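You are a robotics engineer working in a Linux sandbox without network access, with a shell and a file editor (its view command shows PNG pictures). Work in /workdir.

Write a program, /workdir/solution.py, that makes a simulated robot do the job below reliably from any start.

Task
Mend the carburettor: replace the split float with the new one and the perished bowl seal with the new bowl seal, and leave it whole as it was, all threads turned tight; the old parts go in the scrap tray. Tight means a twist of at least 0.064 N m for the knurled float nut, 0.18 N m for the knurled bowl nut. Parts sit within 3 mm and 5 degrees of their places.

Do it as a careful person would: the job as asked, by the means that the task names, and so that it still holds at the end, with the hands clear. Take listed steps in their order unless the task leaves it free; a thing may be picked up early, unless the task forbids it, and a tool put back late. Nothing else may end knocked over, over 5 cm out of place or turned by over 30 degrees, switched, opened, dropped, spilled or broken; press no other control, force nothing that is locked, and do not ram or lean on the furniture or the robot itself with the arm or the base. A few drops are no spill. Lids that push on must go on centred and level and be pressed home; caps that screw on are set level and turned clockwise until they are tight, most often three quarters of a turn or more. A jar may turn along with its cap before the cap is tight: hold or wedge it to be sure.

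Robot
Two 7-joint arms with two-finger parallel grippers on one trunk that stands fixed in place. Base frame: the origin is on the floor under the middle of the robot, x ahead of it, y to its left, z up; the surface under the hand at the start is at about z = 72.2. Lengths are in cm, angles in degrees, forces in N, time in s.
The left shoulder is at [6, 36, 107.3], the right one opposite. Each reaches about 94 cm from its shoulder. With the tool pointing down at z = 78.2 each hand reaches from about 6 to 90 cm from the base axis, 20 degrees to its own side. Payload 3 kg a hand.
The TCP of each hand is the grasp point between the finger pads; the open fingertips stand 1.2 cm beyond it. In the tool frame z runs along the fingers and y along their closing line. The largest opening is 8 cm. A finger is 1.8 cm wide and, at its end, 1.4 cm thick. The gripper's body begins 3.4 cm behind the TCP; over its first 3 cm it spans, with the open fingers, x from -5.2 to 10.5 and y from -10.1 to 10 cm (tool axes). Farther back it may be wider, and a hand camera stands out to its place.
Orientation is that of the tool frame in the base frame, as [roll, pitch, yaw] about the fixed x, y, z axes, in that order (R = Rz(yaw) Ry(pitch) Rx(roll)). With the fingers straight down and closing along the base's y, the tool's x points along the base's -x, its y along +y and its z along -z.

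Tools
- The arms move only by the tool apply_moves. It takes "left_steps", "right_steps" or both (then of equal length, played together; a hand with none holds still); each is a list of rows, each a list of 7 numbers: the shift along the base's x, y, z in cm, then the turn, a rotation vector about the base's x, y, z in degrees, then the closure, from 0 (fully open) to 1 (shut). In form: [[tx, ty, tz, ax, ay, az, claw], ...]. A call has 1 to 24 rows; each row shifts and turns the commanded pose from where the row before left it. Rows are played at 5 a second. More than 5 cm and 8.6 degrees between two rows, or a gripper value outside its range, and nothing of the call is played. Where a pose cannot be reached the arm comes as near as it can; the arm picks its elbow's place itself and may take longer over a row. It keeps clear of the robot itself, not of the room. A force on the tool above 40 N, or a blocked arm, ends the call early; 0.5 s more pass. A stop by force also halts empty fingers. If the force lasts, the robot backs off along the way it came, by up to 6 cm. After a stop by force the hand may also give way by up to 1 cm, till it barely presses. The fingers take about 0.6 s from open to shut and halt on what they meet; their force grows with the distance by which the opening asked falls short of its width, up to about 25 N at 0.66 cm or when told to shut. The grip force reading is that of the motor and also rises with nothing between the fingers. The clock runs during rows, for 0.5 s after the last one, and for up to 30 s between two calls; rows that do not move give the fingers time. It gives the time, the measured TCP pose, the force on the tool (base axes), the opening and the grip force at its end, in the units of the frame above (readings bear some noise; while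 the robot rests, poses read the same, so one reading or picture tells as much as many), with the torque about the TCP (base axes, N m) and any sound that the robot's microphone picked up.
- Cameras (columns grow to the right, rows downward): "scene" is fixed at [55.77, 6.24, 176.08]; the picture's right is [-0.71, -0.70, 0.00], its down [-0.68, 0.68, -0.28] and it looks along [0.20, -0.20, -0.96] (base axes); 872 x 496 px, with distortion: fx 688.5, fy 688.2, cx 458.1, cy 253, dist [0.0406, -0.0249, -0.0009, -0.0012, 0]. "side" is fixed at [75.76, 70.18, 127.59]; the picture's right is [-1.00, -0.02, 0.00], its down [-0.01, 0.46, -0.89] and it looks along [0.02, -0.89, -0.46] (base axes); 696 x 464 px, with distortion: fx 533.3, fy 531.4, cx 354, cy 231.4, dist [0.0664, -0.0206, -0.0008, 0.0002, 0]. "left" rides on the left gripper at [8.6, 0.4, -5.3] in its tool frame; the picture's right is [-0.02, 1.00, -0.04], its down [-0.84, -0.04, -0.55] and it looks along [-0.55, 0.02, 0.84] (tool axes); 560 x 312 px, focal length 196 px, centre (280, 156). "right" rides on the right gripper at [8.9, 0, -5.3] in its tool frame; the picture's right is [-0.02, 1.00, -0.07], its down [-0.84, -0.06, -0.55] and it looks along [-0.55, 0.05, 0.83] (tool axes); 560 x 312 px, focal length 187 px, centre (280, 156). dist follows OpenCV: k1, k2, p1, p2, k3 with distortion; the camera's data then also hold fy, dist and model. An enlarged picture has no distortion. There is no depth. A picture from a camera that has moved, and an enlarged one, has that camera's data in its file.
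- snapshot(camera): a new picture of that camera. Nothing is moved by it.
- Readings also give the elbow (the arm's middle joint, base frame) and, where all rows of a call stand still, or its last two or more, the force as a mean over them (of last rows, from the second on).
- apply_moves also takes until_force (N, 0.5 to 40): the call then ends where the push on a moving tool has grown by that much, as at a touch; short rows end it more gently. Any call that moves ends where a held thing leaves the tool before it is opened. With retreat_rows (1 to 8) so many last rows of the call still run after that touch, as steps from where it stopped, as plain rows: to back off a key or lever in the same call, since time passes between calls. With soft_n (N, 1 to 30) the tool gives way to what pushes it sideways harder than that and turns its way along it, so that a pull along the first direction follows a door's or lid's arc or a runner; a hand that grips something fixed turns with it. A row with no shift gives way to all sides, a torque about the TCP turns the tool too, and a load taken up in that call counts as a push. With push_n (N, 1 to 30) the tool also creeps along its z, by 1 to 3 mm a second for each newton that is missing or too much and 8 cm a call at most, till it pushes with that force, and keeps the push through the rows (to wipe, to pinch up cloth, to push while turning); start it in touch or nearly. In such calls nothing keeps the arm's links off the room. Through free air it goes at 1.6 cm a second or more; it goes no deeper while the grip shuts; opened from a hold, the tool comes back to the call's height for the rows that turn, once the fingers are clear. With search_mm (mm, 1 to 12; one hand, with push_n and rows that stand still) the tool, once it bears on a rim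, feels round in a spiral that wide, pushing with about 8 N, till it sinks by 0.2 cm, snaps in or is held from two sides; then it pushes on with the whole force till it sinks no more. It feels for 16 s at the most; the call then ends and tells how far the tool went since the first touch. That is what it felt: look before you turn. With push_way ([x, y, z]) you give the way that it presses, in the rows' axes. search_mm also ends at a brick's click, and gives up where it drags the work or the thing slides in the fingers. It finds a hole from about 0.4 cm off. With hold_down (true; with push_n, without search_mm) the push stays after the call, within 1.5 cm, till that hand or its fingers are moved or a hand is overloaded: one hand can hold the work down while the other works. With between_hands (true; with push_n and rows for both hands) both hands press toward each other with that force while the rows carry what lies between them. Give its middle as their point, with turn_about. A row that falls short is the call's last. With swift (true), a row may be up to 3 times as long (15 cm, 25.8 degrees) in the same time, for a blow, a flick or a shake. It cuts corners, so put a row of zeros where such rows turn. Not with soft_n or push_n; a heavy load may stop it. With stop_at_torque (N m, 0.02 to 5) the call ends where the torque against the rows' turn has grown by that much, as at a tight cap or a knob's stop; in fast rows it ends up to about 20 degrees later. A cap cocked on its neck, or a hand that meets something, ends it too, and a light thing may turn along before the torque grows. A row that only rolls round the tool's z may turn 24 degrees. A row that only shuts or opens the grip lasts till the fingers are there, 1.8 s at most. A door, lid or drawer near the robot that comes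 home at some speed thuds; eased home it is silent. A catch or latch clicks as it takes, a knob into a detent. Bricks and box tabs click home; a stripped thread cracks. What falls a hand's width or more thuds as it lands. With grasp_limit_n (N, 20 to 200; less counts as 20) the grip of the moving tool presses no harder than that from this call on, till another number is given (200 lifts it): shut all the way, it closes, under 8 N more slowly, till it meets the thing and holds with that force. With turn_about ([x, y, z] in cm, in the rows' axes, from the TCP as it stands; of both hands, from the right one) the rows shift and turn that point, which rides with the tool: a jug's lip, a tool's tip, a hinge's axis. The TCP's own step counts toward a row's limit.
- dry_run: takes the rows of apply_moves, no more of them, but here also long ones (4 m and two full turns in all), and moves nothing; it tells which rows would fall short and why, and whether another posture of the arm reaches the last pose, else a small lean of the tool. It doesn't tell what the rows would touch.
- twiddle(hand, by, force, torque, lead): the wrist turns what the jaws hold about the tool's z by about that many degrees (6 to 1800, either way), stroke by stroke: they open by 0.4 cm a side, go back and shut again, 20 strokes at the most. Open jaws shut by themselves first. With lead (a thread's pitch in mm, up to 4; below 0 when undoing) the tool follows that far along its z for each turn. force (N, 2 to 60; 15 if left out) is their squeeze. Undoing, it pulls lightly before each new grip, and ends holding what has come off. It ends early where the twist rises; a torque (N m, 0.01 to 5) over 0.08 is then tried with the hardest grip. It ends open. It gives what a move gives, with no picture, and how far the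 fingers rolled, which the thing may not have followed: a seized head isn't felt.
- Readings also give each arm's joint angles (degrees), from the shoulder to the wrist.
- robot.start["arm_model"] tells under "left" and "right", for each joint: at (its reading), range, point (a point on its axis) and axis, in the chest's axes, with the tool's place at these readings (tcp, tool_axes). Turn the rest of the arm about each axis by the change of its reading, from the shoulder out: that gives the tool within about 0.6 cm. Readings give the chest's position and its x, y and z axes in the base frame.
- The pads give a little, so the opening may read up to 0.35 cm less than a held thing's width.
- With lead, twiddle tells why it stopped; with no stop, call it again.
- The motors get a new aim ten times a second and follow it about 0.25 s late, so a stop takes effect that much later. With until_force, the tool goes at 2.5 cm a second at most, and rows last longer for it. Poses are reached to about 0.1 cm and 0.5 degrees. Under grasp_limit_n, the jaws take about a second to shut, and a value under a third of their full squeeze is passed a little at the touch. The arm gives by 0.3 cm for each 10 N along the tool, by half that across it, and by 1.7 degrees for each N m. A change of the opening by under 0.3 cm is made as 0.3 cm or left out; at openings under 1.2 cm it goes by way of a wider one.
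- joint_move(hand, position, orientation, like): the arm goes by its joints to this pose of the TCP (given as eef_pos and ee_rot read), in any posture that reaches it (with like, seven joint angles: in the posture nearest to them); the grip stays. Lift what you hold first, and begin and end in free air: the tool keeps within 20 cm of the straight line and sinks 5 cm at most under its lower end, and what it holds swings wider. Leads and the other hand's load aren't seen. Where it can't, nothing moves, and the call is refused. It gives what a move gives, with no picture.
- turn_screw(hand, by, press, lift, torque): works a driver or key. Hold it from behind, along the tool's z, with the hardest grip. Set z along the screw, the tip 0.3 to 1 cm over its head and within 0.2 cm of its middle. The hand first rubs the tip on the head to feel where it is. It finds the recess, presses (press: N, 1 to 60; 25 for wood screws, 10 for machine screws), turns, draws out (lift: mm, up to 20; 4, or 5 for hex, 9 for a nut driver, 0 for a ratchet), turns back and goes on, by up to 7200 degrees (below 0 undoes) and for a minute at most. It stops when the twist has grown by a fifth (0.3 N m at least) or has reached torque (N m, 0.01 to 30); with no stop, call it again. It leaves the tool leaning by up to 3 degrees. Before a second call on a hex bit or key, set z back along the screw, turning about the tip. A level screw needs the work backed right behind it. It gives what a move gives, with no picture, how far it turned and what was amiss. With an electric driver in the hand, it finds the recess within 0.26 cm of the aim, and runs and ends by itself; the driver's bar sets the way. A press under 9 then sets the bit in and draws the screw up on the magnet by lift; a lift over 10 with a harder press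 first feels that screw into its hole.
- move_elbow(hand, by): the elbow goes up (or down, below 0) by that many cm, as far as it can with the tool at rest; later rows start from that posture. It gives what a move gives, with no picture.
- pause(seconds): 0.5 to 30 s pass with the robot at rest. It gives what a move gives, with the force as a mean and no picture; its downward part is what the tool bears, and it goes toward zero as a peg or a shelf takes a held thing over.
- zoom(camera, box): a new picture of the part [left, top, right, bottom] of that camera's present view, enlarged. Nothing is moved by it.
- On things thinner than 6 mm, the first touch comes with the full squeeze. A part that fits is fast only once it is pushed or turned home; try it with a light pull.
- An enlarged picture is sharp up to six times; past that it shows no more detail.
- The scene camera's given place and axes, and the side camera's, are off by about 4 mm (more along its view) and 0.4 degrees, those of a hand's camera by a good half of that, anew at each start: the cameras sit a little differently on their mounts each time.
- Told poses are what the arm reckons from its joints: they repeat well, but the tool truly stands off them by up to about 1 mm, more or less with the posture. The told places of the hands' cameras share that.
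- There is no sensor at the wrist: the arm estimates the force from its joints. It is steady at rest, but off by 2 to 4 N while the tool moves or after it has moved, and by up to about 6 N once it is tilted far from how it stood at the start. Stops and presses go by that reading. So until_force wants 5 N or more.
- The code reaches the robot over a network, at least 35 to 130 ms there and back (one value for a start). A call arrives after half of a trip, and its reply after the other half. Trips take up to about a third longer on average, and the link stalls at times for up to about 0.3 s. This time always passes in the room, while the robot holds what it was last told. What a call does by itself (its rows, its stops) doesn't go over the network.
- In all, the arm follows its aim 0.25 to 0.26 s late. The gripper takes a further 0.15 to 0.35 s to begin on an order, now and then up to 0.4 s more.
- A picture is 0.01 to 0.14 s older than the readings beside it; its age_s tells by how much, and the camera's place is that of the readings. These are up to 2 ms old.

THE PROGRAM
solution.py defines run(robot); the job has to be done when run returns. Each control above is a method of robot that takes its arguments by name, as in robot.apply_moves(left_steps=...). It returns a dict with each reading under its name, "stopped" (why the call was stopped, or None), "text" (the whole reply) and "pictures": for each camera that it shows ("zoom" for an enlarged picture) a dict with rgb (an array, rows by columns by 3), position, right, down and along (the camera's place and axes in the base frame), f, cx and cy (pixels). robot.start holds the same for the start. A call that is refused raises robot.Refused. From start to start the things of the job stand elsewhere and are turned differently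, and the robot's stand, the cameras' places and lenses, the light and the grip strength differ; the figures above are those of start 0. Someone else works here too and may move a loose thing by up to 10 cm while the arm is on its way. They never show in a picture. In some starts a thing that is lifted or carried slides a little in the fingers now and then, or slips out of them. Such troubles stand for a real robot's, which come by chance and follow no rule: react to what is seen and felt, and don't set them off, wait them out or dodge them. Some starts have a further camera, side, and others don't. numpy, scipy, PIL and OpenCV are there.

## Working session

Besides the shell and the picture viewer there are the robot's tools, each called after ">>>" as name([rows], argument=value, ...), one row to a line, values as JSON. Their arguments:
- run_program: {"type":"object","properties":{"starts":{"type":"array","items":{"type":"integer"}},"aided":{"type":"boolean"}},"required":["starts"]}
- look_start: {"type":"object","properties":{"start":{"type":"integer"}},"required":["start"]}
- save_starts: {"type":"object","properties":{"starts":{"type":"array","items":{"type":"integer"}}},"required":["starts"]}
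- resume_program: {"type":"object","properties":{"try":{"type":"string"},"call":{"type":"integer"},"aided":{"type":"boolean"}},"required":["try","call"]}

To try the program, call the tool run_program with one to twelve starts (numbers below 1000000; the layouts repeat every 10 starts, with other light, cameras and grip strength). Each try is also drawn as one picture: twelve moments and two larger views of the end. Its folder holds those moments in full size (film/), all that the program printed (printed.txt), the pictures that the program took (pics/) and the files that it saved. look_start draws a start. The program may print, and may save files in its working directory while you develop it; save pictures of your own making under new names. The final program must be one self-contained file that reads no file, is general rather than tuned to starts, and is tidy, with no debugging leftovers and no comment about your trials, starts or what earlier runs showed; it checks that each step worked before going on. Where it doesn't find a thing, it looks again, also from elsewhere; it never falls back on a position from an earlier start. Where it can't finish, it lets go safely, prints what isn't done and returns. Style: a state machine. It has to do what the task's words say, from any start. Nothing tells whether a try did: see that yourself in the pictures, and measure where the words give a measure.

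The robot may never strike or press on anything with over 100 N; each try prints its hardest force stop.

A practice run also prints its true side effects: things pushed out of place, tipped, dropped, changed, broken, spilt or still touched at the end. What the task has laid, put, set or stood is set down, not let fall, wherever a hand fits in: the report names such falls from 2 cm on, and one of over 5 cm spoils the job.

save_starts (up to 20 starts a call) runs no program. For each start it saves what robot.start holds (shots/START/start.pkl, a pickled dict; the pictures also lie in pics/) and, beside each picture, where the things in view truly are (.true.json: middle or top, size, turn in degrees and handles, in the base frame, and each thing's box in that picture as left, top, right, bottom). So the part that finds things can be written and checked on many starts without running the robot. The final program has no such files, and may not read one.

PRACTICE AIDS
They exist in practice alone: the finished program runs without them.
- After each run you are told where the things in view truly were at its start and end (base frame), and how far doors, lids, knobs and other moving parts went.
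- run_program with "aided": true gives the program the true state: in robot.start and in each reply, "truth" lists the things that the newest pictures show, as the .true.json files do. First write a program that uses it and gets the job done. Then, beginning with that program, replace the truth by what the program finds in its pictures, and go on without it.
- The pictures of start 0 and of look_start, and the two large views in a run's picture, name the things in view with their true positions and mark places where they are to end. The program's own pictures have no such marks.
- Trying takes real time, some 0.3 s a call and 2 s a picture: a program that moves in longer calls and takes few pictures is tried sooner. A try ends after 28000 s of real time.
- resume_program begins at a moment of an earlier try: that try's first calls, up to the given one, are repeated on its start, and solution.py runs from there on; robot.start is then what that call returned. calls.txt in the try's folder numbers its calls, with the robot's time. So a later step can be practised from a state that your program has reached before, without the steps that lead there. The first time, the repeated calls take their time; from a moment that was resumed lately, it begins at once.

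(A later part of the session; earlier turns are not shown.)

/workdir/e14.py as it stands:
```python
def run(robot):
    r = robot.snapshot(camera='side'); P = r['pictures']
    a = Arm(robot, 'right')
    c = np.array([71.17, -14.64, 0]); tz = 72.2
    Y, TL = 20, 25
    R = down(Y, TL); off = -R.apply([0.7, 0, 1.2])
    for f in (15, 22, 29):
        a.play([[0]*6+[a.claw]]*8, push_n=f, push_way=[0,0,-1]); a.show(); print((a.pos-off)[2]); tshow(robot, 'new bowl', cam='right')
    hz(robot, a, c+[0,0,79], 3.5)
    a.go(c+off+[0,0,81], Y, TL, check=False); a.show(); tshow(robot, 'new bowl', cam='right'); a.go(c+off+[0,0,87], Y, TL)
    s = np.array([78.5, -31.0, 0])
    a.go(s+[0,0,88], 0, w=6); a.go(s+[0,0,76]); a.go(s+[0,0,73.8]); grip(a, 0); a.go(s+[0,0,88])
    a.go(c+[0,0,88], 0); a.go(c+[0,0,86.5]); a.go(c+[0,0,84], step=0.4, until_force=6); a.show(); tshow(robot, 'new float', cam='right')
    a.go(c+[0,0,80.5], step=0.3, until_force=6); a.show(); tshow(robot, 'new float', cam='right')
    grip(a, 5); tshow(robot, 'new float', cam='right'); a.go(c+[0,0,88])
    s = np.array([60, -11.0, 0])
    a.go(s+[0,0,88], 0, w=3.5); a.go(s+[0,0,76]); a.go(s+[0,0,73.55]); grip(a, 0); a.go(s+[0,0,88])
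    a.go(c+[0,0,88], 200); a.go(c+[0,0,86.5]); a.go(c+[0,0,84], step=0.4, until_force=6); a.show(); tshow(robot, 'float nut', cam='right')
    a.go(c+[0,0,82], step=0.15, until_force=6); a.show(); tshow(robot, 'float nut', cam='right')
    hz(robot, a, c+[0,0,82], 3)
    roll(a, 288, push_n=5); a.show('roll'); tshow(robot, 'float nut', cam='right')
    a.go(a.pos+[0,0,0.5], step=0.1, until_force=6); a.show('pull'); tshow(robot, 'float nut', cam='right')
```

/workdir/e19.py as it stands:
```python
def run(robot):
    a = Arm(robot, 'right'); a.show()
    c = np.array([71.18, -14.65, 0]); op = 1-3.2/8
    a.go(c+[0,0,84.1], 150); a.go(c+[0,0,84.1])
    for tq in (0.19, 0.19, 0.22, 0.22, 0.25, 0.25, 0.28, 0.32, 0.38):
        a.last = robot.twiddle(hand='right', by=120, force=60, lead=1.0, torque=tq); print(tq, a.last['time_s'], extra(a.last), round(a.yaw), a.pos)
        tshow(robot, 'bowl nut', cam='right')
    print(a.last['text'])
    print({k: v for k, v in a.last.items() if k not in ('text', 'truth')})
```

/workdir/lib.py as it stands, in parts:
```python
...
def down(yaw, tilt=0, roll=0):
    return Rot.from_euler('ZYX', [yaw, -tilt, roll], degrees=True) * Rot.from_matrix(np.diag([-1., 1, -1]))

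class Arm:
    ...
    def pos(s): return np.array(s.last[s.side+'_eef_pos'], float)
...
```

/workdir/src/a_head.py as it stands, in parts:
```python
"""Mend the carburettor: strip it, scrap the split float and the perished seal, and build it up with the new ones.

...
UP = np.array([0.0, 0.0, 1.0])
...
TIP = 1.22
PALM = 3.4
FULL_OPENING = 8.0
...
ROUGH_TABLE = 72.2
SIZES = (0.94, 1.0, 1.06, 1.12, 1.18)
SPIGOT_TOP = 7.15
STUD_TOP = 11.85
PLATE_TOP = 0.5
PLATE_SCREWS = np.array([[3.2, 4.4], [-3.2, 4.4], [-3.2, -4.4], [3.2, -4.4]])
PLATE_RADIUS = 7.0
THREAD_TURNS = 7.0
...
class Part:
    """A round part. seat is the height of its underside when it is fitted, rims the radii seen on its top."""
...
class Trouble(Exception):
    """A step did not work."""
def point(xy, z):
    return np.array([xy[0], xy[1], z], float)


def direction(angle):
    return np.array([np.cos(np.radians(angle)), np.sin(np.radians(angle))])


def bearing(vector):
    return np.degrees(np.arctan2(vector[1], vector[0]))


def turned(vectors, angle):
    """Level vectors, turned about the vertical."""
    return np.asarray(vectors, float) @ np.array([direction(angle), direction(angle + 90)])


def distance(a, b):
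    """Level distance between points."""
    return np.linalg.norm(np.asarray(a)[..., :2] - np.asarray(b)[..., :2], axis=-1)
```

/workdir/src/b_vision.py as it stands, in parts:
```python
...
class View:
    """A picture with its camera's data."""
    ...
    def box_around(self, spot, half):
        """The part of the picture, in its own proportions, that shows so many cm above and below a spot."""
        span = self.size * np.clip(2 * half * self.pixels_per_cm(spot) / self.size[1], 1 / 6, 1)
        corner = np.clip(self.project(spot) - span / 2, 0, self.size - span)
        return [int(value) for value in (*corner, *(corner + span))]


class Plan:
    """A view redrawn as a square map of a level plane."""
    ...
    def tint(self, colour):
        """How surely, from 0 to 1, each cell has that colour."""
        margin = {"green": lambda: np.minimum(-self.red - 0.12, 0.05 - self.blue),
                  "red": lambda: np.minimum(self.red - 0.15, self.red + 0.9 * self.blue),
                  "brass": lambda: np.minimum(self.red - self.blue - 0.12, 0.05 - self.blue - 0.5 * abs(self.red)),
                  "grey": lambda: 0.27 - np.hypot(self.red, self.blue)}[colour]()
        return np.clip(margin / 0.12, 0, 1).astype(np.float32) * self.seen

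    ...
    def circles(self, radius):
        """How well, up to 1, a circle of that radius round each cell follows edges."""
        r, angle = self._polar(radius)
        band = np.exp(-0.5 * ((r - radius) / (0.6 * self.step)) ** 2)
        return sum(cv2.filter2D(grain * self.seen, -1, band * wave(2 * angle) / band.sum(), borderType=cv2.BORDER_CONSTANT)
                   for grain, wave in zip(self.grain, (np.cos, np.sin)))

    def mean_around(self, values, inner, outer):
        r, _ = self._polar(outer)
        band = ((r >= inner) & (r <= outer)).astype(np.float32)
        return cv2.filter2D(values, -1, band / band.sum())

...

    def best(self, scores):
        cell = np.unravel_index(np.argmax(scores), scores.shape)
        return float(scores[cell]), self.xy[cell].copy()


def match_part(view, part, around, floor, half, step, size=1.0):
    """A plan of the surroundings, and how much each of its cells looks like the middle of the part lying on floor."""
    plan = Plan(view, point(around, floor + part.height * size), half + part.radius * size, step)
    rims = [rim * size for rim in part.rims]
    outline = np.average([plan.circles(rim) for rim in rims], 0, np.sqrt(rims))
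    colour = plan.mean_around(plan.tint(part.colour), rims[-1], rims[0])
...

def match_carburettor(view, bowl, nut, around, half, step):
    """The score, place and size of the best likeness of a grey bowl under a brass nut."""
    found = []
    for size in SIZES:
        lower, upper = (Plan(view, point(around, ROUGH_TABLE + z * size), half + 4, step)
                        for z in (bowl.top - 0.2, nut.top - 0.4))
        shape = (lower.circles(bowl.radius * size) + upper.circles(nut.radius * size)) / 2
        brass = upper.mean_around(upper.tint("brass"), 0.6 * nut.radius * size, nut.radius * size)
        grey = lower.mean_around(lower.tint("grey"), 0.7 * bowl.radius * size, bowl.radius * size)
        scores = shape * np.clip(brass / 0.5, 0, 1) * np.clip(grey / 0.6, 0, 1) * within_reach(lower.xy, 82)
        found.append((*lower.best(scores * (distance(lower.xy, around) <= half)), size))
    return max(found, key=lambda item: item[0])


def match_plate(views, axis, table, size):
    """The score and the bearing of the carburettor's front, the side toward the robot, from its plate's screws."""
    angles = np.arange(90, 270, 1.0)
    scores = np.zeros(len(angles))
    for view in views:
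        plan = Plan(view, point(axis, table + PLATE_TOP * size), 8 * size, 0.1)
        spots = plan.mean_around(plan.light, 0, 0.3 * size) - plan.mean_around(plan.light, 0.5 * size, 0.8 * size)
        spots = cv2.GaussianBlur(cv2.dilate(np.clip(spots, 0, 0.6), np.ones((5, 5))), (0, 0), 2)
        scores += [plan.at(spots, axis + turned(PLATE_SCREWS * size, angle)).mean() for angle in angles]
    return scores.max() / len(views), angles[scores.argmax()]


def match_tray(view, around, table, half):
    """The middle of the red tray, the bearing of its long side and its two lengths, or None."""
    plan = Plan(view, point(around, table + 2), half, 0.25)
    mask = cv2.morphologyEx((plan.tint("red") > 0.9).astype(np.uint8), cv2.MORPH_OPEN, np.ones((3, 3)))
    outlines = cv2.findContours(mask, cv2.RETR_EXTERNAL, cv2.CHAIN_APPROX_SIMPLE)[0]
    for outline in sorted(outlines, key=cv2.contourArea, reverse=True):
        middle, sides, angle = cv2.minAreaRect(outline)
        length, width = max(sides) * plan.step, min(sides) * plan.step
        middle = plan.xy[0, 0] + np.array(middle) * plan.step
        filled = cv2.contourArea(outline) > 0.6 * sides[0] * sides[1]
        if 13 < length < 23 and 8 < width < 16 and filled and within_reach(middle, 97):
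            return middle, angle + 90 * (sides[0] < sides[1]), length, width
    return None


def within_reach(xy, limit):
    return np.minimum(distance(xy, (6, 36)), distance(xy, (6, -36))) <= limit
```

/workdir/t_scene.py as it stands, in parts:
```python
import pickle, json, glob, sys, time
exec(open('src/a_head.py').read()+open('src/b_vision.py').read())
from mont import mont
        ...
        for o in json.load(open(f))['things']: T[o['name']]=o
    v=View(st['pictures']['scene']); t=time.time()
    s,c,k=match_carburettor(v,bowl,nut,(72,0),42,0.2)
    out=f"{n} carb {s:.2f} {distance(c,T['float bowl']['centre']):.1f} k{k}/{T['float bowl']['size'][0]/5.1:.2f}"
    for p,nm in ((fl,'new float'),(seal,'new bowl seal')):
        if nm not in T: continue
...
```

View /workdir/v/a.png

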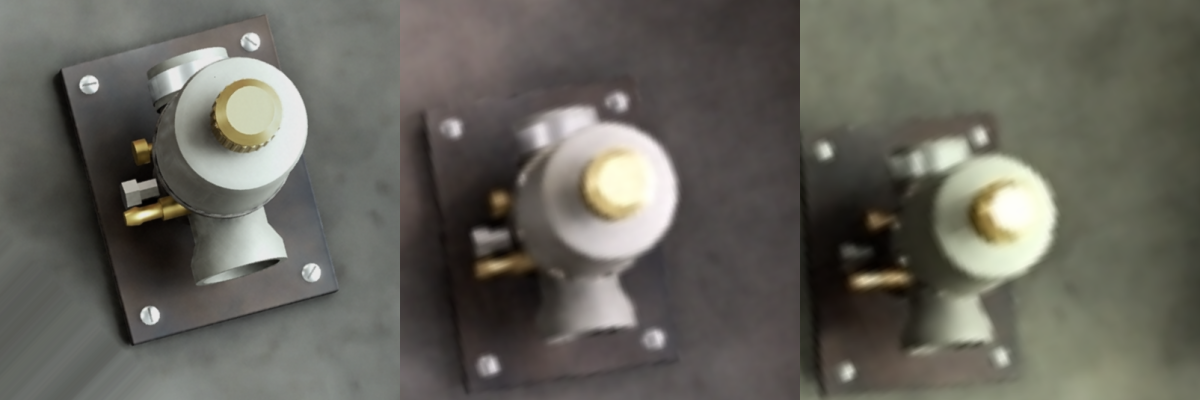

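```bash
cd /workdir && python3 - <<'EOF'
import re
s=open('src/a_head.py').read()
s=s.replace("np.array([[3.2, 4.4], [-3.2, 4.4], [-3.2, -4.4], [3.2, -4.4]])","np.array([[3.36, 4.79], [-3.36, 4.79], [-3.36, -4.79], [3.36, -4.79]])")
s=s.replace("SIZES = (0.94, 1.0, 1.06, 1.12, 1.18)\n","ROUGH_SIZE = 1.05\nSIZES = (0.93, 0.99, 1.05, 1.11, 1.17)\n")
open('src/a_head.py','w').write(s)
s=open('src/b_vision.py').read()
a=s.index("def match_carburettor"); b=s.index("def match_plate")
s=s[:a]+'''def match_carburettor(view, bowl, nut, around, half, step, sizes):
    """A plan of the surroundings, and how much each of its cells looks like a grey bowl under a brass nut."""
    lower, upper = (Plan(view, point(around, ROUGH_TABLE + z * ROUGH_SIZE), half + 4, step)
                    for z in (bowl.top - 0.2, nut.top - 0.4))
    shape = np.max([lower.circles(bowl.rims[0] * size) + upper.circles(nut.rims[0] * size) for size in sizes], 0) / 2
    brass = upper.mean_around(upper.tint("brass"), 0.6 * nut.radius, 1.2 * nut.radius)
    wanted = within_reach(lower.xy, 83) & (distance(lower.xy, around) <= half)
    return lower, shape * np.clip(brass / 0.3, 0, 1) * wanted


'''+s[b:]
s=s.replace('''    def best(self, scores):
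        cell = np.unravel_index(np.argmax(scores), scores.shape)
        return float(scores[cell]), self.xy[cell].copy()
''','''    def best(self, scores):
        cell = np.unravel_index(np.argmax(scores), scores.shape)
        return float(scores[cell]), self.xy[cell].copy()

    def peaks(self, scores, count):
        for _ in range(count):
            score, xy = self.best(scores)
            yield score, xy
            scores = scores * (distance(self.xy, xy) > 4)
''')
s=s.replace('''def match_plate(views, axis, table, size):''','''def match_plate(view, axis, table, size):''')
a=s.index("    angles = np.arange(90, 270"); b=s.index("def match_tray")
s=s[:a]+'''    plan = Plan(view, point(axis, table + PLATE_TOP * size), 9 * size, 0.1)
    spots = plan.mean_around(plan.light, 0, 0.3 * size) - plan.mean_around(plan.light, 0.5 * size, 0.8 * size)
    spots = cv2.GaussianBlur(cv2.dilate(np.clip(spots, 0, 0.5), np.ones((5, 5))), (0, 0), 1.5)
    shifts = np.stack(np.meshgrid(*[np.arange(-1.2, 1.3, 0.2)] * 2), -1).reshape(-1, 1, 2)
    return max((2 * plan.at(spots, axis + shifts + turned(PLATE_SCREWS * size, angle)).mean(1).max(), angle)
               for angle in np.arange(90, 270, 2.0))


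'''+s[b:]
open('src/b_vision.py','w').write(s)
EOF
cat > src/c_hand.py <<'EOF'
# ---------------------------------------------------------------- moving

FINGERS_DOWN = Rotation.from_matrix(np.diag([-1.0, 1.0, -1.0]))


def attitude(yaw, tilt=0.0, lean=0.0):
    """The tool's turn. Its camera looks toward yaw; a tilt below 0 raises the camera, a lean raises one finger."""
    return Rotation.from_euler("ZYX", [yaw, -tilt, lean], degrees=True) * FINGERS_DOWN


class Hand:
    """One arm with its gripper. Its twist is its yaw against the arm's own bearing, which the last joint limits."""

    TWISTS = (-100, 192)
    STROKE = 288

    def __init__(self, robot, side):
        self.robot, self.side = robot, side
        self.sign = 1 if side == "right" else -1
        self.shoulder = np.array([6.0, -36.0 * self.sign, 107.3])
        self.sight_error = np.zeros(2)
        self.parked = False
        self.read(robot.start)
        self.aim = self.pos.copy()
        self.opening = self.width

    def read(self, reply):
        self.pos = np.array(reply[self.side + "_eef_pos"], float)
        self.rot = Rotation.from_euler("xyz", reply[self.side + "_ee_rot"], degrees=True)
        self.force = np.array(reply[self.side + "_ft_force"], float)
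        self.width = reply[self.side + "_width"]
        self.stopped = reply.get("stopped") or ""
        joints = reply[self.side + "_joint angles"]
        rough = self.yaw_for(self.pos, -joints[6] - joints[4] * np.cos(np.radians(joints[5])))
        yaw, pitch, lean = (self.rot * FINGERS_DOWN.inv()).as_euler("ZYX", degrees=True)
        self.angles = np.array([yaw + 360 * round((rough - yaw) / 360), -pitch, lean])

    @property
    def yaw(self):
        return self.angles[0]

    def yaw_for(self, xy, twist):
        return bearing(xy[:2] - self.shoulder[:2]) + self.sign * twist

    def twist_for(self, xy, yaw, near):
        return (self.sign * (yaw - self.yaw_for(xy, 0)) - near + 180) % 360 + near - 180

    def reach(self, z, tilt):
        """How far from the shoulder the TCP gets with ease at that height, the fingers tilted outward."""
        cos, sin = direction(abs(tilt))
        return np.sqrt(70.3 ** 2 - (z + 20.7 * cos - 8.8 * sin - self.shoulder[2]) ** 2) + 8.8 * cos + 20.7 * sin

    def tilt_for(self, spot):
        """The least tilt with which the spot is reached, or None."""
        return next((-tilt for tilt in (0, 8, 14, 20, 26, 32, 38)
                     if distance(spot, self.shoulder) <= self.reach(spot[2], tilt)), None)

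    def play(self, rows, **options):
        """Plays rows of shift and turn; true if they were stopped."""
        claw = 1 - np.clip(self.opening / FULL_OPENING, 0, 1)
        rows = np.array([[*row, claw] for row in rows], float)
        self.parked = False
        for first in range(0, len(rows), 24):
            chunk = rows[first:first + 24]
            self.read(self.robot.apply_moves(**{self.side + "_steps": chunk.tolist()}, **options))
            self.aim = self.aim + chunk[:, :3].sum(0)
            if self.stopped or "push_n" in options:
                self.aim = self.pos.copy()
            elif np.linalg.norm(self.aim - self.pos) < 0.2:
                self.aim = (self.aim + self.pos) / 2
            if "left the tool" in self.stopped:
                raise Trouble("the part left the fingers")
            if self.stopped:
                return True
        return False

    def travel(self, goal, angles=None, step=3.0, **options):
        angles = self.angles if angles is None else np.array(angles, float)
        shift = np.asarray(goal, float) - self.aim
        count = int(max(np.linalg.norm(shift) / step, np.abs(angles - self.angles).sum() / 8)) + 1
        turns = [attitude(*each) for each in np.linspace(self.angles, angles, count + 1)]
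        return self.play([[*shift / count, *(after * before.inv()).as_rotvec(degrees=True)]
                          for before, after in zip(turns, turns[1:])], **options)

    def move(self, goal, angles=None, opening=None, step=3.0, within=0.4):
        """Goes through free air to a pose, and corrects till it is that near."""
        angles = self.angles if angles is None else angles
        self.opening = self.opening if opening is None else opening
        for _ in range(4):
            if self.travel(goal, angles, step):
                raise Trouble(f"the {self.side} hand was stopped: {self.stopped}")
            miss = np.linalg.norm(self.pos - goal)
            if miss <= within and np.abs(self.angles - angles).max() < 2:
                return
            self.aim = self.pos.copy()
        if miss > 0.4 or np.abs(self.angles - angles).max() > 2:
            raise Trouble(f"the {self.side} hand does not reach {np.round(goal, 1)}")

    def feel(self, goal, force=5.0, step=0.15):
        """Goes toward a point till it touches something; true if it did."""
        return self.travel(goal, step=step, until_force=force)

    def lower(self, xy, z, beyond=0.0, step=0.15):
        """Feels its way down to z and so far beyond; true if it touched. A touch above z has to repeat to count."""
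        last = np.inf
        while self.feel(point(xy, z - beyond), step=step):
            if self.pos[2] < z + 0.15 or last - self.pos[2] < 0.1:
                return True
            last, step = self.pos[2], min(step, 0.15)
        return False

    def grip(self, opening=0.0):
        self.opening = opening
        self.play([[0] * 6])
        return self.width

    def roll(self, clockwise, rise=0.0, **options):
        """Turns the upright tool about its own axis."""
        count = int(np.ceil(abs(clockwise) / 24))
        if self.play([[0, 0, rise / count, 0, 0, -clockwise / count]] * count, **options):
            raise Trouble(f"the {self.side} hand was stopped: {self.stopped}")

    def swivel(self, goal, yaw, within=0.1):
        """Turns the upright tool to a yaw, the quick way, and settles on a point."""
        if abs(self.yaw - yaw) > 16:
            self.roll(self.yaw - yaw)
        self.move(goal, (yaw, 0, 0), within=within)

    def stroke_yaws(self, xy):
        """The least and the greatest yaw of a full stroke of the wrist."""
        middle = self.yaw_for(xy, np.mean(self.TWISTS))
        return middle - self.STROKE / 2, middle + self.STROKE / 2

    def tighten(self, by, pitch, torque):
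        """Turns a nut on by at most so many degrees; true if the twist rose to the torque."""
        self.read(self.robot.twiddle(hand=self.side, by=by, force=60, lead=10 * pitch, torque=torque))
        self.aim, self.opening = self.pos.copy(), self.width
        return "rose to the torque" in self.stopped


EOF
cat > src/d_job.py <<'EOF'
# ---------------------------------------------------------------- the bench: what lies where, and moving it about

class Bench:
    SURE = 0.45

    def __init__(self, robot):
        self.robot = robot
        self.hands = [Hand(robot, "left"), Hand(robot, "right")]
        self.bowl_nut = Part("bowl nut", "brass", 1.18, 1.5, 10.88, (1.15, 0.85), pitch=0.1)
        self.washer = Part("fibre washer", "red", 0.82, 0.4, 10.45, (0.82, 0.4))
        self.bowl = Part("float bowl", "grey", 2.54, 3.9, 6.55, (2.45, 0.36))
        self.float_nut = Part("float nut", "brass", 0.93, 1.0, 8.8, (0.9, 0.5), pitch=0.14)
        self.old_float = Part("split float", "brass", 1.93, 1.5, 7.17, (1.93, 0.55))
        self.old_seal = Part("perished bowl seal", "grey", 2.66, 0.38, 6.2, (2.66, 2.22))
        self.new_float = Part("new float", "grey", 1.93, 1.5, 7.17, (1.93, 0.55), place="table")
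        self.new_seal = Part("new bowl seal", "green", 2.66, 0.38, 6.2, (2.66, 2.22), place="table")
        self.parts = [self.bowl_nut, self.washer, self.bowl, self.float_nut,
                      self.old_float, self.old_seal, self.new_float, self.new_seal]
        self.worker = self.axis = self.front = self.tray = self.room = None
        self.table, self.size = ROUGH_TABLE, 1.0
        self.height = self.bowl_nut.top * max(SIZES) + 1.5
        self.held = self.holder = None

    # ---- looking

    def look(self, camera):
        return View(self.robot.snapshot(camera=camera)["pictures"][camera])

    def look_closer(self, camera, spot, half, view=None):
        box = (view or self.look(camera)).box_around(spot, half)
        return View(self.robot.zoom(camera=camera, box=box)["pictures"]["zoom"])

    def unclaimed(self, xy, part):
        """Where neither the carburettor nor another part is known to be."""
        free = distance(xy, self.axis) > 3 * self.size
        for other in self.parts:
            if other is not part and other.place in ("table", "tray") and other.at is not None:
                free &= distance(xy, other.at) > other.radius + 1
        return free

    def spot_part(self, hand, part):
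        """Looks for the part from over its last known place; true if it is there or near by, and notes where."""
        wide = self.look(hand.side)
        error = turned(hand.sight_error, hand.yaw)

        def examine(xy):
            close = self.look_closer(hand.side, point(xy, self.table + part.height), part.radius + 4, wide)
            plan, scores = match_part(close, part, xy, self.table, 2.5, 0.07)
            return plan.best(scores * self.unclaimed(plan.xy, part))

        score, xy = examine(part.at + error)
        if score < self.SURE:
            plan, scores = match_part(wide, part, part.at, self.table, 14, 0.12)
            score, xy = max((examine(xy) for _, xy in plan.peaks(scores * self.unclaimed(plan.xy, part), 2)),
                            key=lambda found: found[0])
        if score >= self.SURE:
            part.at = xy - error
        return score >= self.SURE

    def guess_places(self, part):
        """The likeliest places of a part, as the scene camera sees the table with both arms away."""
        self.park_all()
        wide = self.look("scene")
        found = []
        for side in (-28, 0, 28):
            middle = self.axis + direction(self.front + 90) * side
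            view = self.look_closer("scene", point(middle, self.table), 23, wide)
            plan, scores = match_part(view, part, middle, self.table, 28, 0.1)
            found += plan.peaks(scores * self.unclaimed(plan.xy, part) * within_reach(plan.xy, 86), 3)
        places = []
        for score, xy in sorted(found, key=lambda item: -item[0]):
            if score > 0.2 and all(distance(xy, other) > 4 for other in places):
                places.append(xy)
        return places[:3]

    def search(self, part):
        """Finds a part that is not where it was thought to be: by the scene camera, then all round the carburettor."""
        around = [self.axis + 13 * direction(self.front + angle) for angle in (0, 70, -70, 140, -140)]
        for xy in self.guess_places(part) + around:
            hand = self.nearest_hand(xy)
            if hand.tilt_for(point(xy, self.table + TIP)) is not None:
                part.at = xy
                self.hover(hand, xy, self.stance(hand, part, xy)[1])
                if self.spot_part(hand, part):
                    part.place = "table"
                    return True
        part.at = None
        return False

    # ---- planning

    def nearest_hand(self, xy):
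        return min(self.hands, key=lambda hand: distance(xy, hand.shoulder))

    def hang(self, part):
        """How far under the TCP the underside of a held part is, gripped so that the palm clears the stud."""
        under_palm = STUD_TOP * self.size + 0.25 - PALM - part.seat
        if part.is_ring or part is self.washer:
            return TIP
        return max(TIP + 0.15, TIP + part.height - 1.9, under_palm)

    @staticmethod
    def grip_offset(part, yaw):
        """Where the TCP stands from the middle of a part: a ring is taken by its wall."""
        return direction(yaw + 90) * (np.mean(part.rims) if part.is_ring else 0.0)

    @staticmethod
    def grip_width(part):
        return part.rims[0] - part.rims[1] if part.is_ring else 2 * part.radius - 0.1

    def clearance(self, part, xy, yaw):
        """The least gap between the open hand, down at a part, and the other things."""
        tcp = xy + self.grip_offset(part, yaw)
        fingers = ((0, 0), (0.9, self.grip_width(part) / 2 + 2.4))
        body = [((0, 0), (3.4, 10.1)), ((-2.6, 0), (7.9, 3.0))]
        things = [(self.axis, 5.5 * self.size, [fingers]), (self.axis, 3.6 * self.size, body)]
        things += [(other.at, other.radius, [fingers] + body * (other is self.bowl)) for other in self.parts
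                   if other is not part and other.place == "table" and other.at is not None]
        return min(np.linalg.norm(np.maximum(np.abs(turned(at - tcp, -yaw) - middle) - half, 0)) - radius
                   for at, radius, boxes in things for middle, half in boxes)

    def stance(self, hand, part, xy, crosswise=False):
        """The gap left and the angles with which the hand best takes a part there, or sets it down."""
        choices = []
        for twist in range(-10 if crosswise else -90, 181, 10):
            yaw = hand.yaw_for(xy, twist)
            tilt = hand.tilt_for(point(xy + self.grip_offset(part, yaw), self.table + TIP))
            if tilt == 0 or (tilt is not None and twist >= 160 and not crosswise):
                gap = min(self.clearance(part, xy, yaw - hand.sign * turn) for turn in (0, 90)[:1 + crosswise])
                choices.append((min(gap, 2.5) + 0.1 * tilt - 0.002 * abs(twist), gap, (yaw, tilt, 0)))
        return max(choices)[1:] if choices else (-np.inf, None)

    def free_spot(self, part, *hands):
        """A clear spot on the table, well in from its edge, that the hands reach."""
        plan, gap = self.room
        xy = plan.xy
        gap = np.minimum(gap, distance(xy, self.axis) - 10 * self.size)
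        gap = np.minimum(gap, distance(xy, self.tray[0]) - self.tray[2] / 2)
        for other in self.parts:
            if other is not part and other.place == "table" and other.at is not None:
                tall = self.bowl in (part, other)
                gap = np.minimum(gap, distance(xy, other.at) - (8 if tall else other.radius + 1))
        toward_edge = (xy - self.axis) @ direction(self.front)
        scores = np.minimum(gap, 7) - 0.04 * distance(xy, self.axis) - 0.12 * np.maximum(toward_edge - 4, 0)
        for hand in hands:
            spare = hand.reach(self.table + TIP, 0) - distance(xy, hand.shoulder)
            scores = np.where(spare > 1, scores - 0.1 * np.maximum(5 - spare, 0), -np.inf)
        score, spot = plan.best(np.where((gap > 3.5) & (toward_edge < 13), scores, -np.inf))
        if not np.isfinite(score):
            raise Trouble(f"there is no room on the table for the {part.name}")
        return spot

    # ---- carrying

    def cruise(self):
        """The height at which the TCP and what it holds clear everything."""
        return self.table + self.height + 2 + (self.hang(self.held) + 1.5 if self.held else 2.5)

    def rise(self, hand):
        if hand.pos[2] < self.cruise() - 0.5:
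            hand.move(point(hand.pos, self.cruise()), step=2.5)

    def park(self, hand):
        if not hand.parked:
            self.rise(hand)
            rest = np.array([40, -42 * hand.sign, 105.0])
            hand.move(rest, (hand.yaw_for(rest, 0), 0, 0), step=4.5)
            hand.parked = True

    def park_all(self):
        for hand in self.hands:
            self.park(hand)

    def hover(self, hand, xy, angles, opening=None):
        """Brings one hand over a place, the other out of the way."""
        self.park(self.hands[hand is self.hands[0]])
        self.rise(hand)
        hand.move(point(xy, self.cruise()), angles, opening)

    def hold(self, hand, part, width=None):
        """Shuts the fingers on a part and checks by their opening that it is that part."""
        if abs(hand.grip() - (width or self.grip_width(part))) > 0.25:
            raise Trouble(f"the fingers shut to {hand.width} cm instead of on the {part.name}")
        self.held, self.holder, part.place = part, hand, "hand"

    def release(self, place, at=None, opening=None):
        hand, part = self.holder, self.held
        self.held = self.holder = None
        part.place, part.at = place, at
        hand.grip(opening or self.grip_width(part) + 0.9)

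    def pick(self, hand, part, exactly=False):
        """Takes a part off the table; false if it has turned out to lie elsewhere.

        A first squeeze across the final grip sets it exactly on the tool's axis.
        """
        crosswise = exactly and not part.is_ring
        yaw, tilt, _ = self.stance(hand, part, part.at, crosswise)[1]
        first = yaw - 90 * hand.sign * crosswise
        opening = min(self.grip_width(part) + 2, FULL_OPENING)
        expected = part.at
        self.hover(hand, expected + self.grip_offset(part, yaw), (first, tilt, 0), opening)
        if not self.spot_part(hand, part):
            part.at = None
        if part.at is None or distance(part.at, expected) > 1:
            return False
        xy, z = part.at + self.grip_offset(part, yaw), self.table + self.hang(part) + 0.006 * abs(tilt)
        hand.move(point(xy, self.table + part.height + TIP + 1.2), (first, tilt, 0), step=2, within=0.15)
        thin = part.height < 0.7
        if hand.lower(xy, z, 0.6 * thin, step=0.25) and hand.pos[2] > z + 0.25:
            raise Trouble(f"the fingers met something on their way to the {part.name}")
        if crosswise:
            z = hand.pos[2] if thin else z
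            hand.grip()
            across = direction(hand.yaw + 90)
            xy = xy + across * ((hand.pos[:2] - xy) @ across)
            hand.grip(opening)
            hand.move(point(xy, z + 0.3), (yaw, 0, 0), within=0.06)
            hand.lower(xy, z, 0.6 * thin)
        self.hold(hand, part)
        self.rise(hand)
        return True

    def set_down(self, xy, angles, floor):
        """Lowers the held part till it rests on the floor with its middle at xy, and gives where that is."""
        hand, part = self.holder, self.held
        offset = self.grip_offset(part, angles[0])
        z = floor + self.hang(part) + part.radius * np.sin(np.radians(abs(angles[1]))) * 0.6
        self.hover(hand, xy + offset, angles)
        hand.move(point(xy + offset, z + 2.8), step=2)
        if not hand.lower(xy + offset, z, 1.5, step=0.2) or hand.pos[2] > z + 2.2:
            raise Trouble(f"the {part.name} found nothing to rest on")
        return hand.pos[:2] - offset

    def put_aside(self, *hands):
        """Sets the held part down where its holder and these hands reach it, and sees where the camera puts it."""
        hand, part = self.holder, self.held
        spot = self.free_spot(part, hand, *hands)
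        angles = self.stance(hand, part, spot)[1]
        if abs(hand.angles[1]) > 4:
            angles = (hand.yaw_for(spot, 170), hand.angles[1], 0)
        spot = self.set_down(spot, angles, self.table)
        self.release("table", spot)
        self.rise(hand)
        if not self.spot_part(hand, part):
            part.at = None
        elif hand is self.worker and angles[1] == 0 and distance(part.at, spot) < 0.8 and part.height < 2:
            hand.sight_error += 0.6 * turned(part.at - spot, -hand.yaw)

    def fetch(self, hand, part, exactly=False):
        """Gets a part into that hand. One that lies out of its easy reach is first moved to a better spot."""
        for _ in range(8):
            if self.held is part:
                if self.holder is hand:
                    return
                self.put_aside(hand)
            elif part.at is None:
                if not self.search(part):
                    break
            else:
                gap, angles = self.stance(hand, part, part.at, exactly and not part.is_ring)
                carrier = self.nearest_hand(part.at)
                if gap > 0.8 and angles[1] == 0:
                    self.pick(hand, part, exactly)
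                elif self.stance(carrier, part, part.at)[1] is None:
                    raise Trouble(f"the {part.name} lies out of reach")
                elif self.pick(carrier, part):
                    self.put_aside(hand)
        raise Trouble(f"the {part.name} was not found")


# ---------------------------------------------------------------- the steps of the job

class Repair(Bench):

    def survey(self):
        """Finds the carburettor, the tray, the new parts and the free table in the scene camera's view."""
        self.park_all()
        wide = self.look("scene")
        plan, scores = match_carburettor(wide, self.bowl, self.bowl_nut, (70, 0), 45, 0.2, SIZES)
        found = []
        for _, xy in plan.peaks(scores, 3):
            close = self.look_closer("scene", point(xy, self.table + 5), 11, wide)
            near, likeness = match_carburettor(close, self.bowl, self.bowl_nut, xy, 2, 0.15, SIZES)
            score, xy = near.best(likeness)
            plate, front = max(match_plate(close, xy, self.table, size) for size in SIZES)
            found.append((score + plate, xy, front))
        score, self.axis, self.front = max(found, key=lambda item: item[0])
        self.tray = match_tray(wide, self.axis, self.table, 60)
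        if score < 0.9 or self.tray is None:
            raise Trouble("the carburettor or the scrap tray is not in sight")
        self.worker = self.nearest_hand(self.axis)
        for part in (self.new_float, self.new_seal):
            maps = [match_part(wide, part, self.axis, self.table, 45, 0.15, size) for size in SIZES[1:-1]]
            score, xy = max((plan.best(scores * self.unclaimed(plan.xy, part) * within_reach(plan.xy, 88))
                             for plan, scores in maps), key=lambda item: item[0])
            part.at = xy if score > 0.6 else None
        self.map_room(wide)

    def map_room(self, view):
        """Notes for each spot round the carburettor how far it is from any edge or thing that will stay."""
        plan = Plan(view, point(self.axis, self.table), 50, 0.5)
        bare = (plan.edge < max(0.06, 4 * np.median(plan.edge[plan.seen]))) & plan.seen
        for part in (self.new_float, self.new_seal):
            if part.at is not None:
                bare |= distance(plan.xy, part.at) < part.radius + 2.5
        bare |= distance(plan.xy, self.axis) < 11
        gap = cv2.distanceTransform(bare.astype(np.uint8), cv2.DIST_L2, 5) * plan.step
        regions = cv2.connectedComponents((gap > 2).astype(np.uint8))[1]
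        self.room = plan, gap * (regions == plan.at(regions, self.axis))

    def measure(self):
        """Finds the axis from two opposite sides, then the heights of the nut and of the table by touch."""
        hand, nut = self.worker, self.bowl_nut
        sightings = []
        for twist in (180, 0):
            self.hover(hand, self.axis, (hand.yaw_for(self.axis, twist), 0, 0), opening=0)
            view = self.look_closer(hand.side, point(self.axis, self.table + 11), 6.5)
            plan, scores = match_carburettor(view, self.bowl, nut, self.axis, 4.5, 0.1, np.geomspace(0.8, 1.4, 17))
            score, xy = plan.best(scores)
            if score < 0.25:
                raise Trouble("the hand camera does not see the bowl nut")
            sightings.append(xy)
        self.axis = np.mean(sightings, 0)
        hand.move(point(self.axis, self.table + self.height + TIP))
        top = self.touch_height(self.axis, self.table + 9)
        spot = self.free_spot(nut, hand)
        self.hover(hand, spot, self.stance(hand, nut, spot)[1])
        hand.move(point(spot, top - nut.top * min(SIZES) + TIP + 1), step=2)
        table = self.touch_height(spot, self.table - 3)
        self.rise(hand)
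        if not 0.85 < (top - table) / nut.top < 1.25:
            raise Trouble("what was touched is not as high as the carburettor")
        self.table, self.height = table, top - table
        self.resize(self.height / nut.top)

    def touch_height(self, xy, lowest):
        if not self.worker.lower(xy, lowest + TIP, step=0.3):
            raise Trouble("nothing was there to touch")
        return self.worker.pos[2] - TIP

    def resize(self, factor):
        self.size *= factor
        for part in self.parts:
            part.resize(factor)

    def seat_height(self, part):
        """The height of the TCP that holds a fitted part."""
        return self.table + part.seat + self.hang(part)

    def straddle(self, part, yaw, beyond=0.0):
        """Lowers the open fingers round a part that is on the carburettor."""
        hand, z = self.worker, self.seat_height(part)
        self.hover(hand, self.axis, (yaw, 0, 0), self.grip_width(part) + 1.6)
        hand.move(point(self.axis, self.table + self.height + TIP + 1.2), within=0.1)
        if hand.lower(self.axis, z, beyond, step=0.3) and hand.pos[2] > z + 0.35:
            raise Trouble(f"the fingers met something on their way to the {part.name}")

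    def is_on_thread(self):
        """Pulls lightly at the held nut."""
        return self.worker.feel(self.worker.pos + 0.7 * UP, force=6.5, step=0.1)

    def unscrew(self, nut):
        """Undoes a nut stroke by stroke. The grips on it also tell exactly where the axis is."""
        hand = self.worker
        start = hand.stroke_yaws(self.axis)[0]
        lead = nut.pitch * hand.STROKE / 360
        opening = self.grip_width(nut) + 1.2
        self.straddle(nut, start + 180)
        if nut is self.bowl_nut:
            for yaw in (start + 180, start + 90):
                hand.swivel(point(self.axis, self.seat_height(nut)), yaw)
                self.centre_on_nut(nut, 1.0)
                hand.grip(opening)
        for stroke in range(24):
            hand.swivel(point(self.axis, self.seat_height(nut) + min(stroke, 7) * lead), start)
            self.centre_on_nut(nut, 0.5)
            hand.roll(-hand.STROKE, lead)
            if not self.is_on_thread():
                self.hold(hand, nut)
                self.draw_off()
                return
            self.centre_on_nut(nut, 0.5)
            hand.grip(opening)
        raise Trouble(f"the {nut.name} does not come off")

    def centre_on_nut(self, nut, weight):
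        """Shuts the fingers on a fast nut, which draws the hand onto the axis along their closing line."""
        hand = self.worker
        if abs((hand.grip() if hand.opening else hand.width) - self.grip_width(nut)) > 0.6:
            raise Trouble(f"the fingers shut to {hand.width} cm instead of on the {nut.name}")
        across = direction(hand.yaw + 90)
        self.axis = self.axis + weight * across * ((hand.pos[:2] - self.axis) @ across)

    def draw_off(self):
        """Lifts the held part clear of the stud."""
        hand = self.worker
        clear = point(hand.pos, self.table + STUD_TOP * self.size + self.hang(self.held) + 0.6)
        if hand.pos[2] < clear[2] and hand.feel(clear, force=30, step=0.4):
            raise Trouble(f"the {self.held.name} is stuck")
        self.rise(hand)

    def lift(self, part):
        self.straddle(part, self.worker.yaw_for(self.axis, 0), beyond=0.6 * (part is self.washer))
        self.hold(self.worker, part)
        self.draw_off()

    def take_off(self, part):
        """Takes a part off the carburettor; one that is to go back on is set aside."""
        if part.place == "carburettor":
            (self.unscrew if part.pitch else self.lift)(part)
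        if self.held is part and part is not self.old_float:
            self.put_aside()

    def beside_stud(self, tilt):
        """Angles that bring the fingers down to the seal, the palm beside the stud, the tips clear of the pipes."""
        hand = self.worker
        yaw = self.front - 50 * hand.sign
        return np.array([hand.yaw_for(self.axis, hand.twist_for(self.axis, yaw, 100)), tilt, 0])

    def pull_seal(self):
        """Lifts the perished seal off. It squashes once clear of the stud, so it is gripped deep between the pads."""
        hand, seal = self.worker, self.old_seal
        if seal.place != "carburettor":
            return
        angles = self.beside_stud(-33)
        tcp = point(self.axis, self.table + seal.seat + seal.height / 2) - attitude(*angles).apply([0.55, 0, -0.6])
        self.hover(hand, tcp, angles, 2 * seal.radius + 0.8)
        hand.move(tcp + 7 * UP, within=0.1)
        if hand.lower(tcp, tcp[2], step=0.4) and hand.pos[2] > tcp[2] + 0.4:
            raise Trouble("the fingers met something on their way to the perished seal")
        self.hold(hand, seal, 2 * seal.radius - 0.1)
        hand.move(tcp + 3.4 * self.size * UP, step=0.4)
        hand.move(tcp + (3.4 * self.size + 7.9) * UP, step=4)
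        if not 1 < hand.grip() < 2 * seal.radius:
            raise Trouble("the perished seal left the fingers")
        spot = self.free_spot(seal, hand, self.nearest_hand(self.tray[0]))
        angles[0] = self.stance(hand, self.bowl, spot)[1][0] if False else hand.yaw_for(spot, 150)
        self.hover(hand, spot, angles)
        hand.move(point(spot, self.table + 5), step=2)
        hand.lower(spot, self.table + 1.6, 1.0, step=0.25)
        self.release("table", spot, 2 * seal.radius + 1.2)
        self.rise(hand)

    def scrap(self, part):
        """Sets an old part down in its half of the scrap tray."""
        hand = self.nearest_hand(self.tray[0])
        self.fetch(hand, part)
        for _ in range(3):
            middle = self.tray[0]
            spot, angles = self.tray_spot(hand, part)
            self.hover(hand, spot + self.grip_offset(part, angles[0]), angles)
            tray = match_tray(self.look(hand.side), middle, self.table, 25)
            if tray is None:
                self.park(hand)
                tray = match_tray(self.look("scene"), self.axis, self.table, 60)
            if tray is None:
                break
            self.tray = tray
            if distance(tray[0], middle) < 2.5:
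                self.release("tray", self.set_down(*self.tray_spot(hand, part), self.table + 0.4))
                self.rise(hand)
                return
        raise Trouble("the scrap tray was not found")

    def tray_spot(self, hand, part):
        middle, along, length, width = self.tray
        twist = min((hand.twist_for(middle, along + turn, 170) for turn in (90, 270)), key=lambda t: abs(t - 170))
        yaw = hand.yaw_for(middle, twist)
        spot = middle + direction(yaw) * max(width / 2 - part.radius - 2, 0)
        spot = spot + direction(yaw + 90) * length * (-0.22 if part.is_ring else 0.19)
        yaw = hand.yaw_for(middle, np.clip(twist, 140, 188))
        tilt = hand.tilt_for(point(spot + self.grip_offset(part, yaw), self.table + 2))
        if tilt is None:
            raise Trouble("the scrap tray is out of reach")
        return spot, (yaw, tilt, 0)

    def lay_seal(self):
        """Takes the new seal by its wall and lays it on the spigot, the hand leaning away from the stud."""
        hand, seal = self.worker, self.new_seal
        self.fetch(hand, seal)
        angles = (hand.yaw_for(self.axis, 90 * hand.sign), 0, -13)
        offset = -attitude(*angles).apply([0, -np.mean(seal.rims) + 0.06, TIP - seal.height / 2])
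        tcp = point(self.axis, self.table + SPIGOT_TOP * self.size + 0.6) + offset
        self.hover(hand, tcp, angles)
        hand.move(tcp + 6 * self.size * UP, within=0.1)
        hand.lower(tcp, tcp[2] + 1.2, step=0.4)
        hand.move(point(tcp, hand.pos[2]), within=0.06)
        hand.lower(tcp, tcp[2])
        if hand.pos[2] > tcp[2] + 1.0:
            raise Trouble("the new seal does not go over the stud")
        self.release("carburettor", opening=0.95)
        hand.move(point(tcp, hand.pos[2] + 5), step=0.6)
        self.rise(hand)

    def press_seal(self):
        """Presses the new seal home with a fingertip on either side of the spigot."""
        hand, seal = self.worker, self.new_seal
        angles = self.beside_stud(-35)
        tcp = point(self.axis, self.table + seal.top) - attitude(*angles).apply([-0.7, 0, TIP - 0.05])
        self.hover(hand, tcp, angles, 2 * seal.rims[1] + 0.25)
        self.look_closer(hand.side, point(self.axis, self.table + seal.top), 4.5)
        hand.move(tcp + 7 * UP, within=0.1)
        hand.lower(tcp, tcp[2] + 1.5, step=0.4)
        hand.move(point(tcp, hand.pos[2]), within=0.06)
        hand.feel(tcp - 1.6 * UP, force=29, step=0.12)
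        pressed = hand.pos[2] - tcp[2]
        self.rise(hand)
        self.look_closer(hand.side, point(self.axis, self.table + seal.top), 4.5)
        if abs(pressed) > 0.5:
            raise Trouble("the new seal is not home")

    def bring_over_stud(self, part, yaw):
        hand = self.worker
        self.fetch(hand, part, exactly=True)
        self.hover(hand, self.axis, (yaw, 0, 0))
        hand.move(point(self.axis, self.table + STUD_TOP * self.size + self.hang(part) + 1.5))
        entry = self.table + STUD_TOP * self.size + self.hang(part) + 0.3 - (part is self.bowl) * (part.height - 0.5)
        if hand.lower(self.axis, entry, step=0.3):
            raise Trouble(f"the {part.name} touched too early")
        hand.move(point(self.axis, entry), (yaw, 0, 0), within=0.05)

    def slip_on(self, part):
        """Lowers a part over the stud onto its seat."""
        hand, z = self.worker, self.seat_height(part)
        self.bring_over_stud(part, hand.yaw_for(self.axis, 0))
        if not hand.lower(self.axis, z, 0.8) or hand.pos[2] > z + 0.5:
            raise Trouble(f"the {part.name} does not go onto its seat")
        if part is self.bowl:
            hand.feel(point(self.axis, z - 1.5), force=12, step=0.12)
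        self.release("carburettor")
        self.rise(hand)

    def start_nut(self, nut):
        """Sets a nut on its thread and turns it, lightly pressed, till it holds."""
        hand = self.worker
        start = hand.stroke_yaws(self.axis)[1]
        z = self.seat_height(nut) + THREAD_TURNS * nut.pitch
        self.bring_over_stud(nut, start)
        if not hand.lower(self.axis, z, 0.9) or hand.pos[2] > z + 0.35:
            raise Trouble(f"the {nut.name} does not sit on its thread")
        hand.roll(hand.STROKE, push_n=5)
        if not self.is_on_thread():
            raise Trouble(f"the {nut.name} did not take its thread")
        self.release("carburettor")

    def screw_down(self, nut, least_torque):
        """Runs a started nut down and tightens it till the wrist feels more than the least torque."""
        hand, z = self.worker, self.seat_height(nut)
        start = hand.stroke_yaws(self.axis)[1]
        lead = nut.pitch * hand.STROKE / 360
        if distance(hand.pos, self.axis) > 0.5 or hand.pos[2] > z + 1.5:
            self.straddle(nut, start)
        else:
            for stroke in range(1, 7):
                hand.swivel(point(self.axis, z + THREAD_TURNS * nut.pitch - stroke * lead), start)
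                self.centre_on_nut(nut, 0.0)
                hand.roll(hand.STROKE, -lead)
                hand.grip(self.grip_width(nut) + 1.2)
        for by, spare in ((900, 0.03), (900, 0.02), (360, 0.01), (360, 0.003)):
            hand.swivel(point(self.axis, z + nut.pitch), start - 60)
            if hand.tighten(by, nut.pitch, least_torque + spare):
                hand.swivel(point(self.axis, z), hand.yaw)
                hand.tighten(60, nut.pitch, least_torque + 0.05)
                self.rise(hand)
                return
        raise Trouble(f"the {nut.name} did not come tight")


EOF
cat > src/e_main.py <<'EOF'
# ---------------------------------------------------------------- the state machine

def states(job):
    """The states in their order: what each does, and its step."""
    return [("find the things", job.survey),
            ("measure the carburettor", job.measure),
            ("take off the bowl nut", lambda: job.take_off(job.bowl_nut)),
            ("take off the fibre washer", lambda: job.take_off(job.washer)),
            ("take off the bowl", lambda: job.take_off(job.bowl)),
            ("take off the float nut", lambda: job.take_off(job.float_nut)),
            ("take off the split float", lambda: job.take_off(job.old_float)),
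            ("scrap the split float", lambda: job.scrap(job.old_float)),
            ("take off the perished seal", job.pull_seal),
            ("scrap the perished seal", lambda: job.scrap(job.old_seal)),
            ("lay on the new seal", job.lay_seal),
            ("press the new seal home", job.press_seal),
            ("fit the new float", lambda: job.slip_on(job.new_float)),
            ("start the float nut", lambda: job.start_nut(job.float_nut)),
            ("tighten the float nut", lambda: job.screw_down(job.float_nut, 0.064)),
            ("fit the bowl", lambda: job.slip_on(job.bowl)),
            ("fit the fibre washer", lambda: job.slip_on(job.washer)),
            ("start the bowl nut", lambda: job.start_nut(job.bowl_nut)),
            ("tighten the bowl nut", lambda: job.screw_down(job.bowl_nut, 0.18)),
            ("take the hands away", job.park_all)]


def run(robot):
    job = Repair(robot)
    for name, step in states(job):
        step()
EOF
```

```text
(no output)
```

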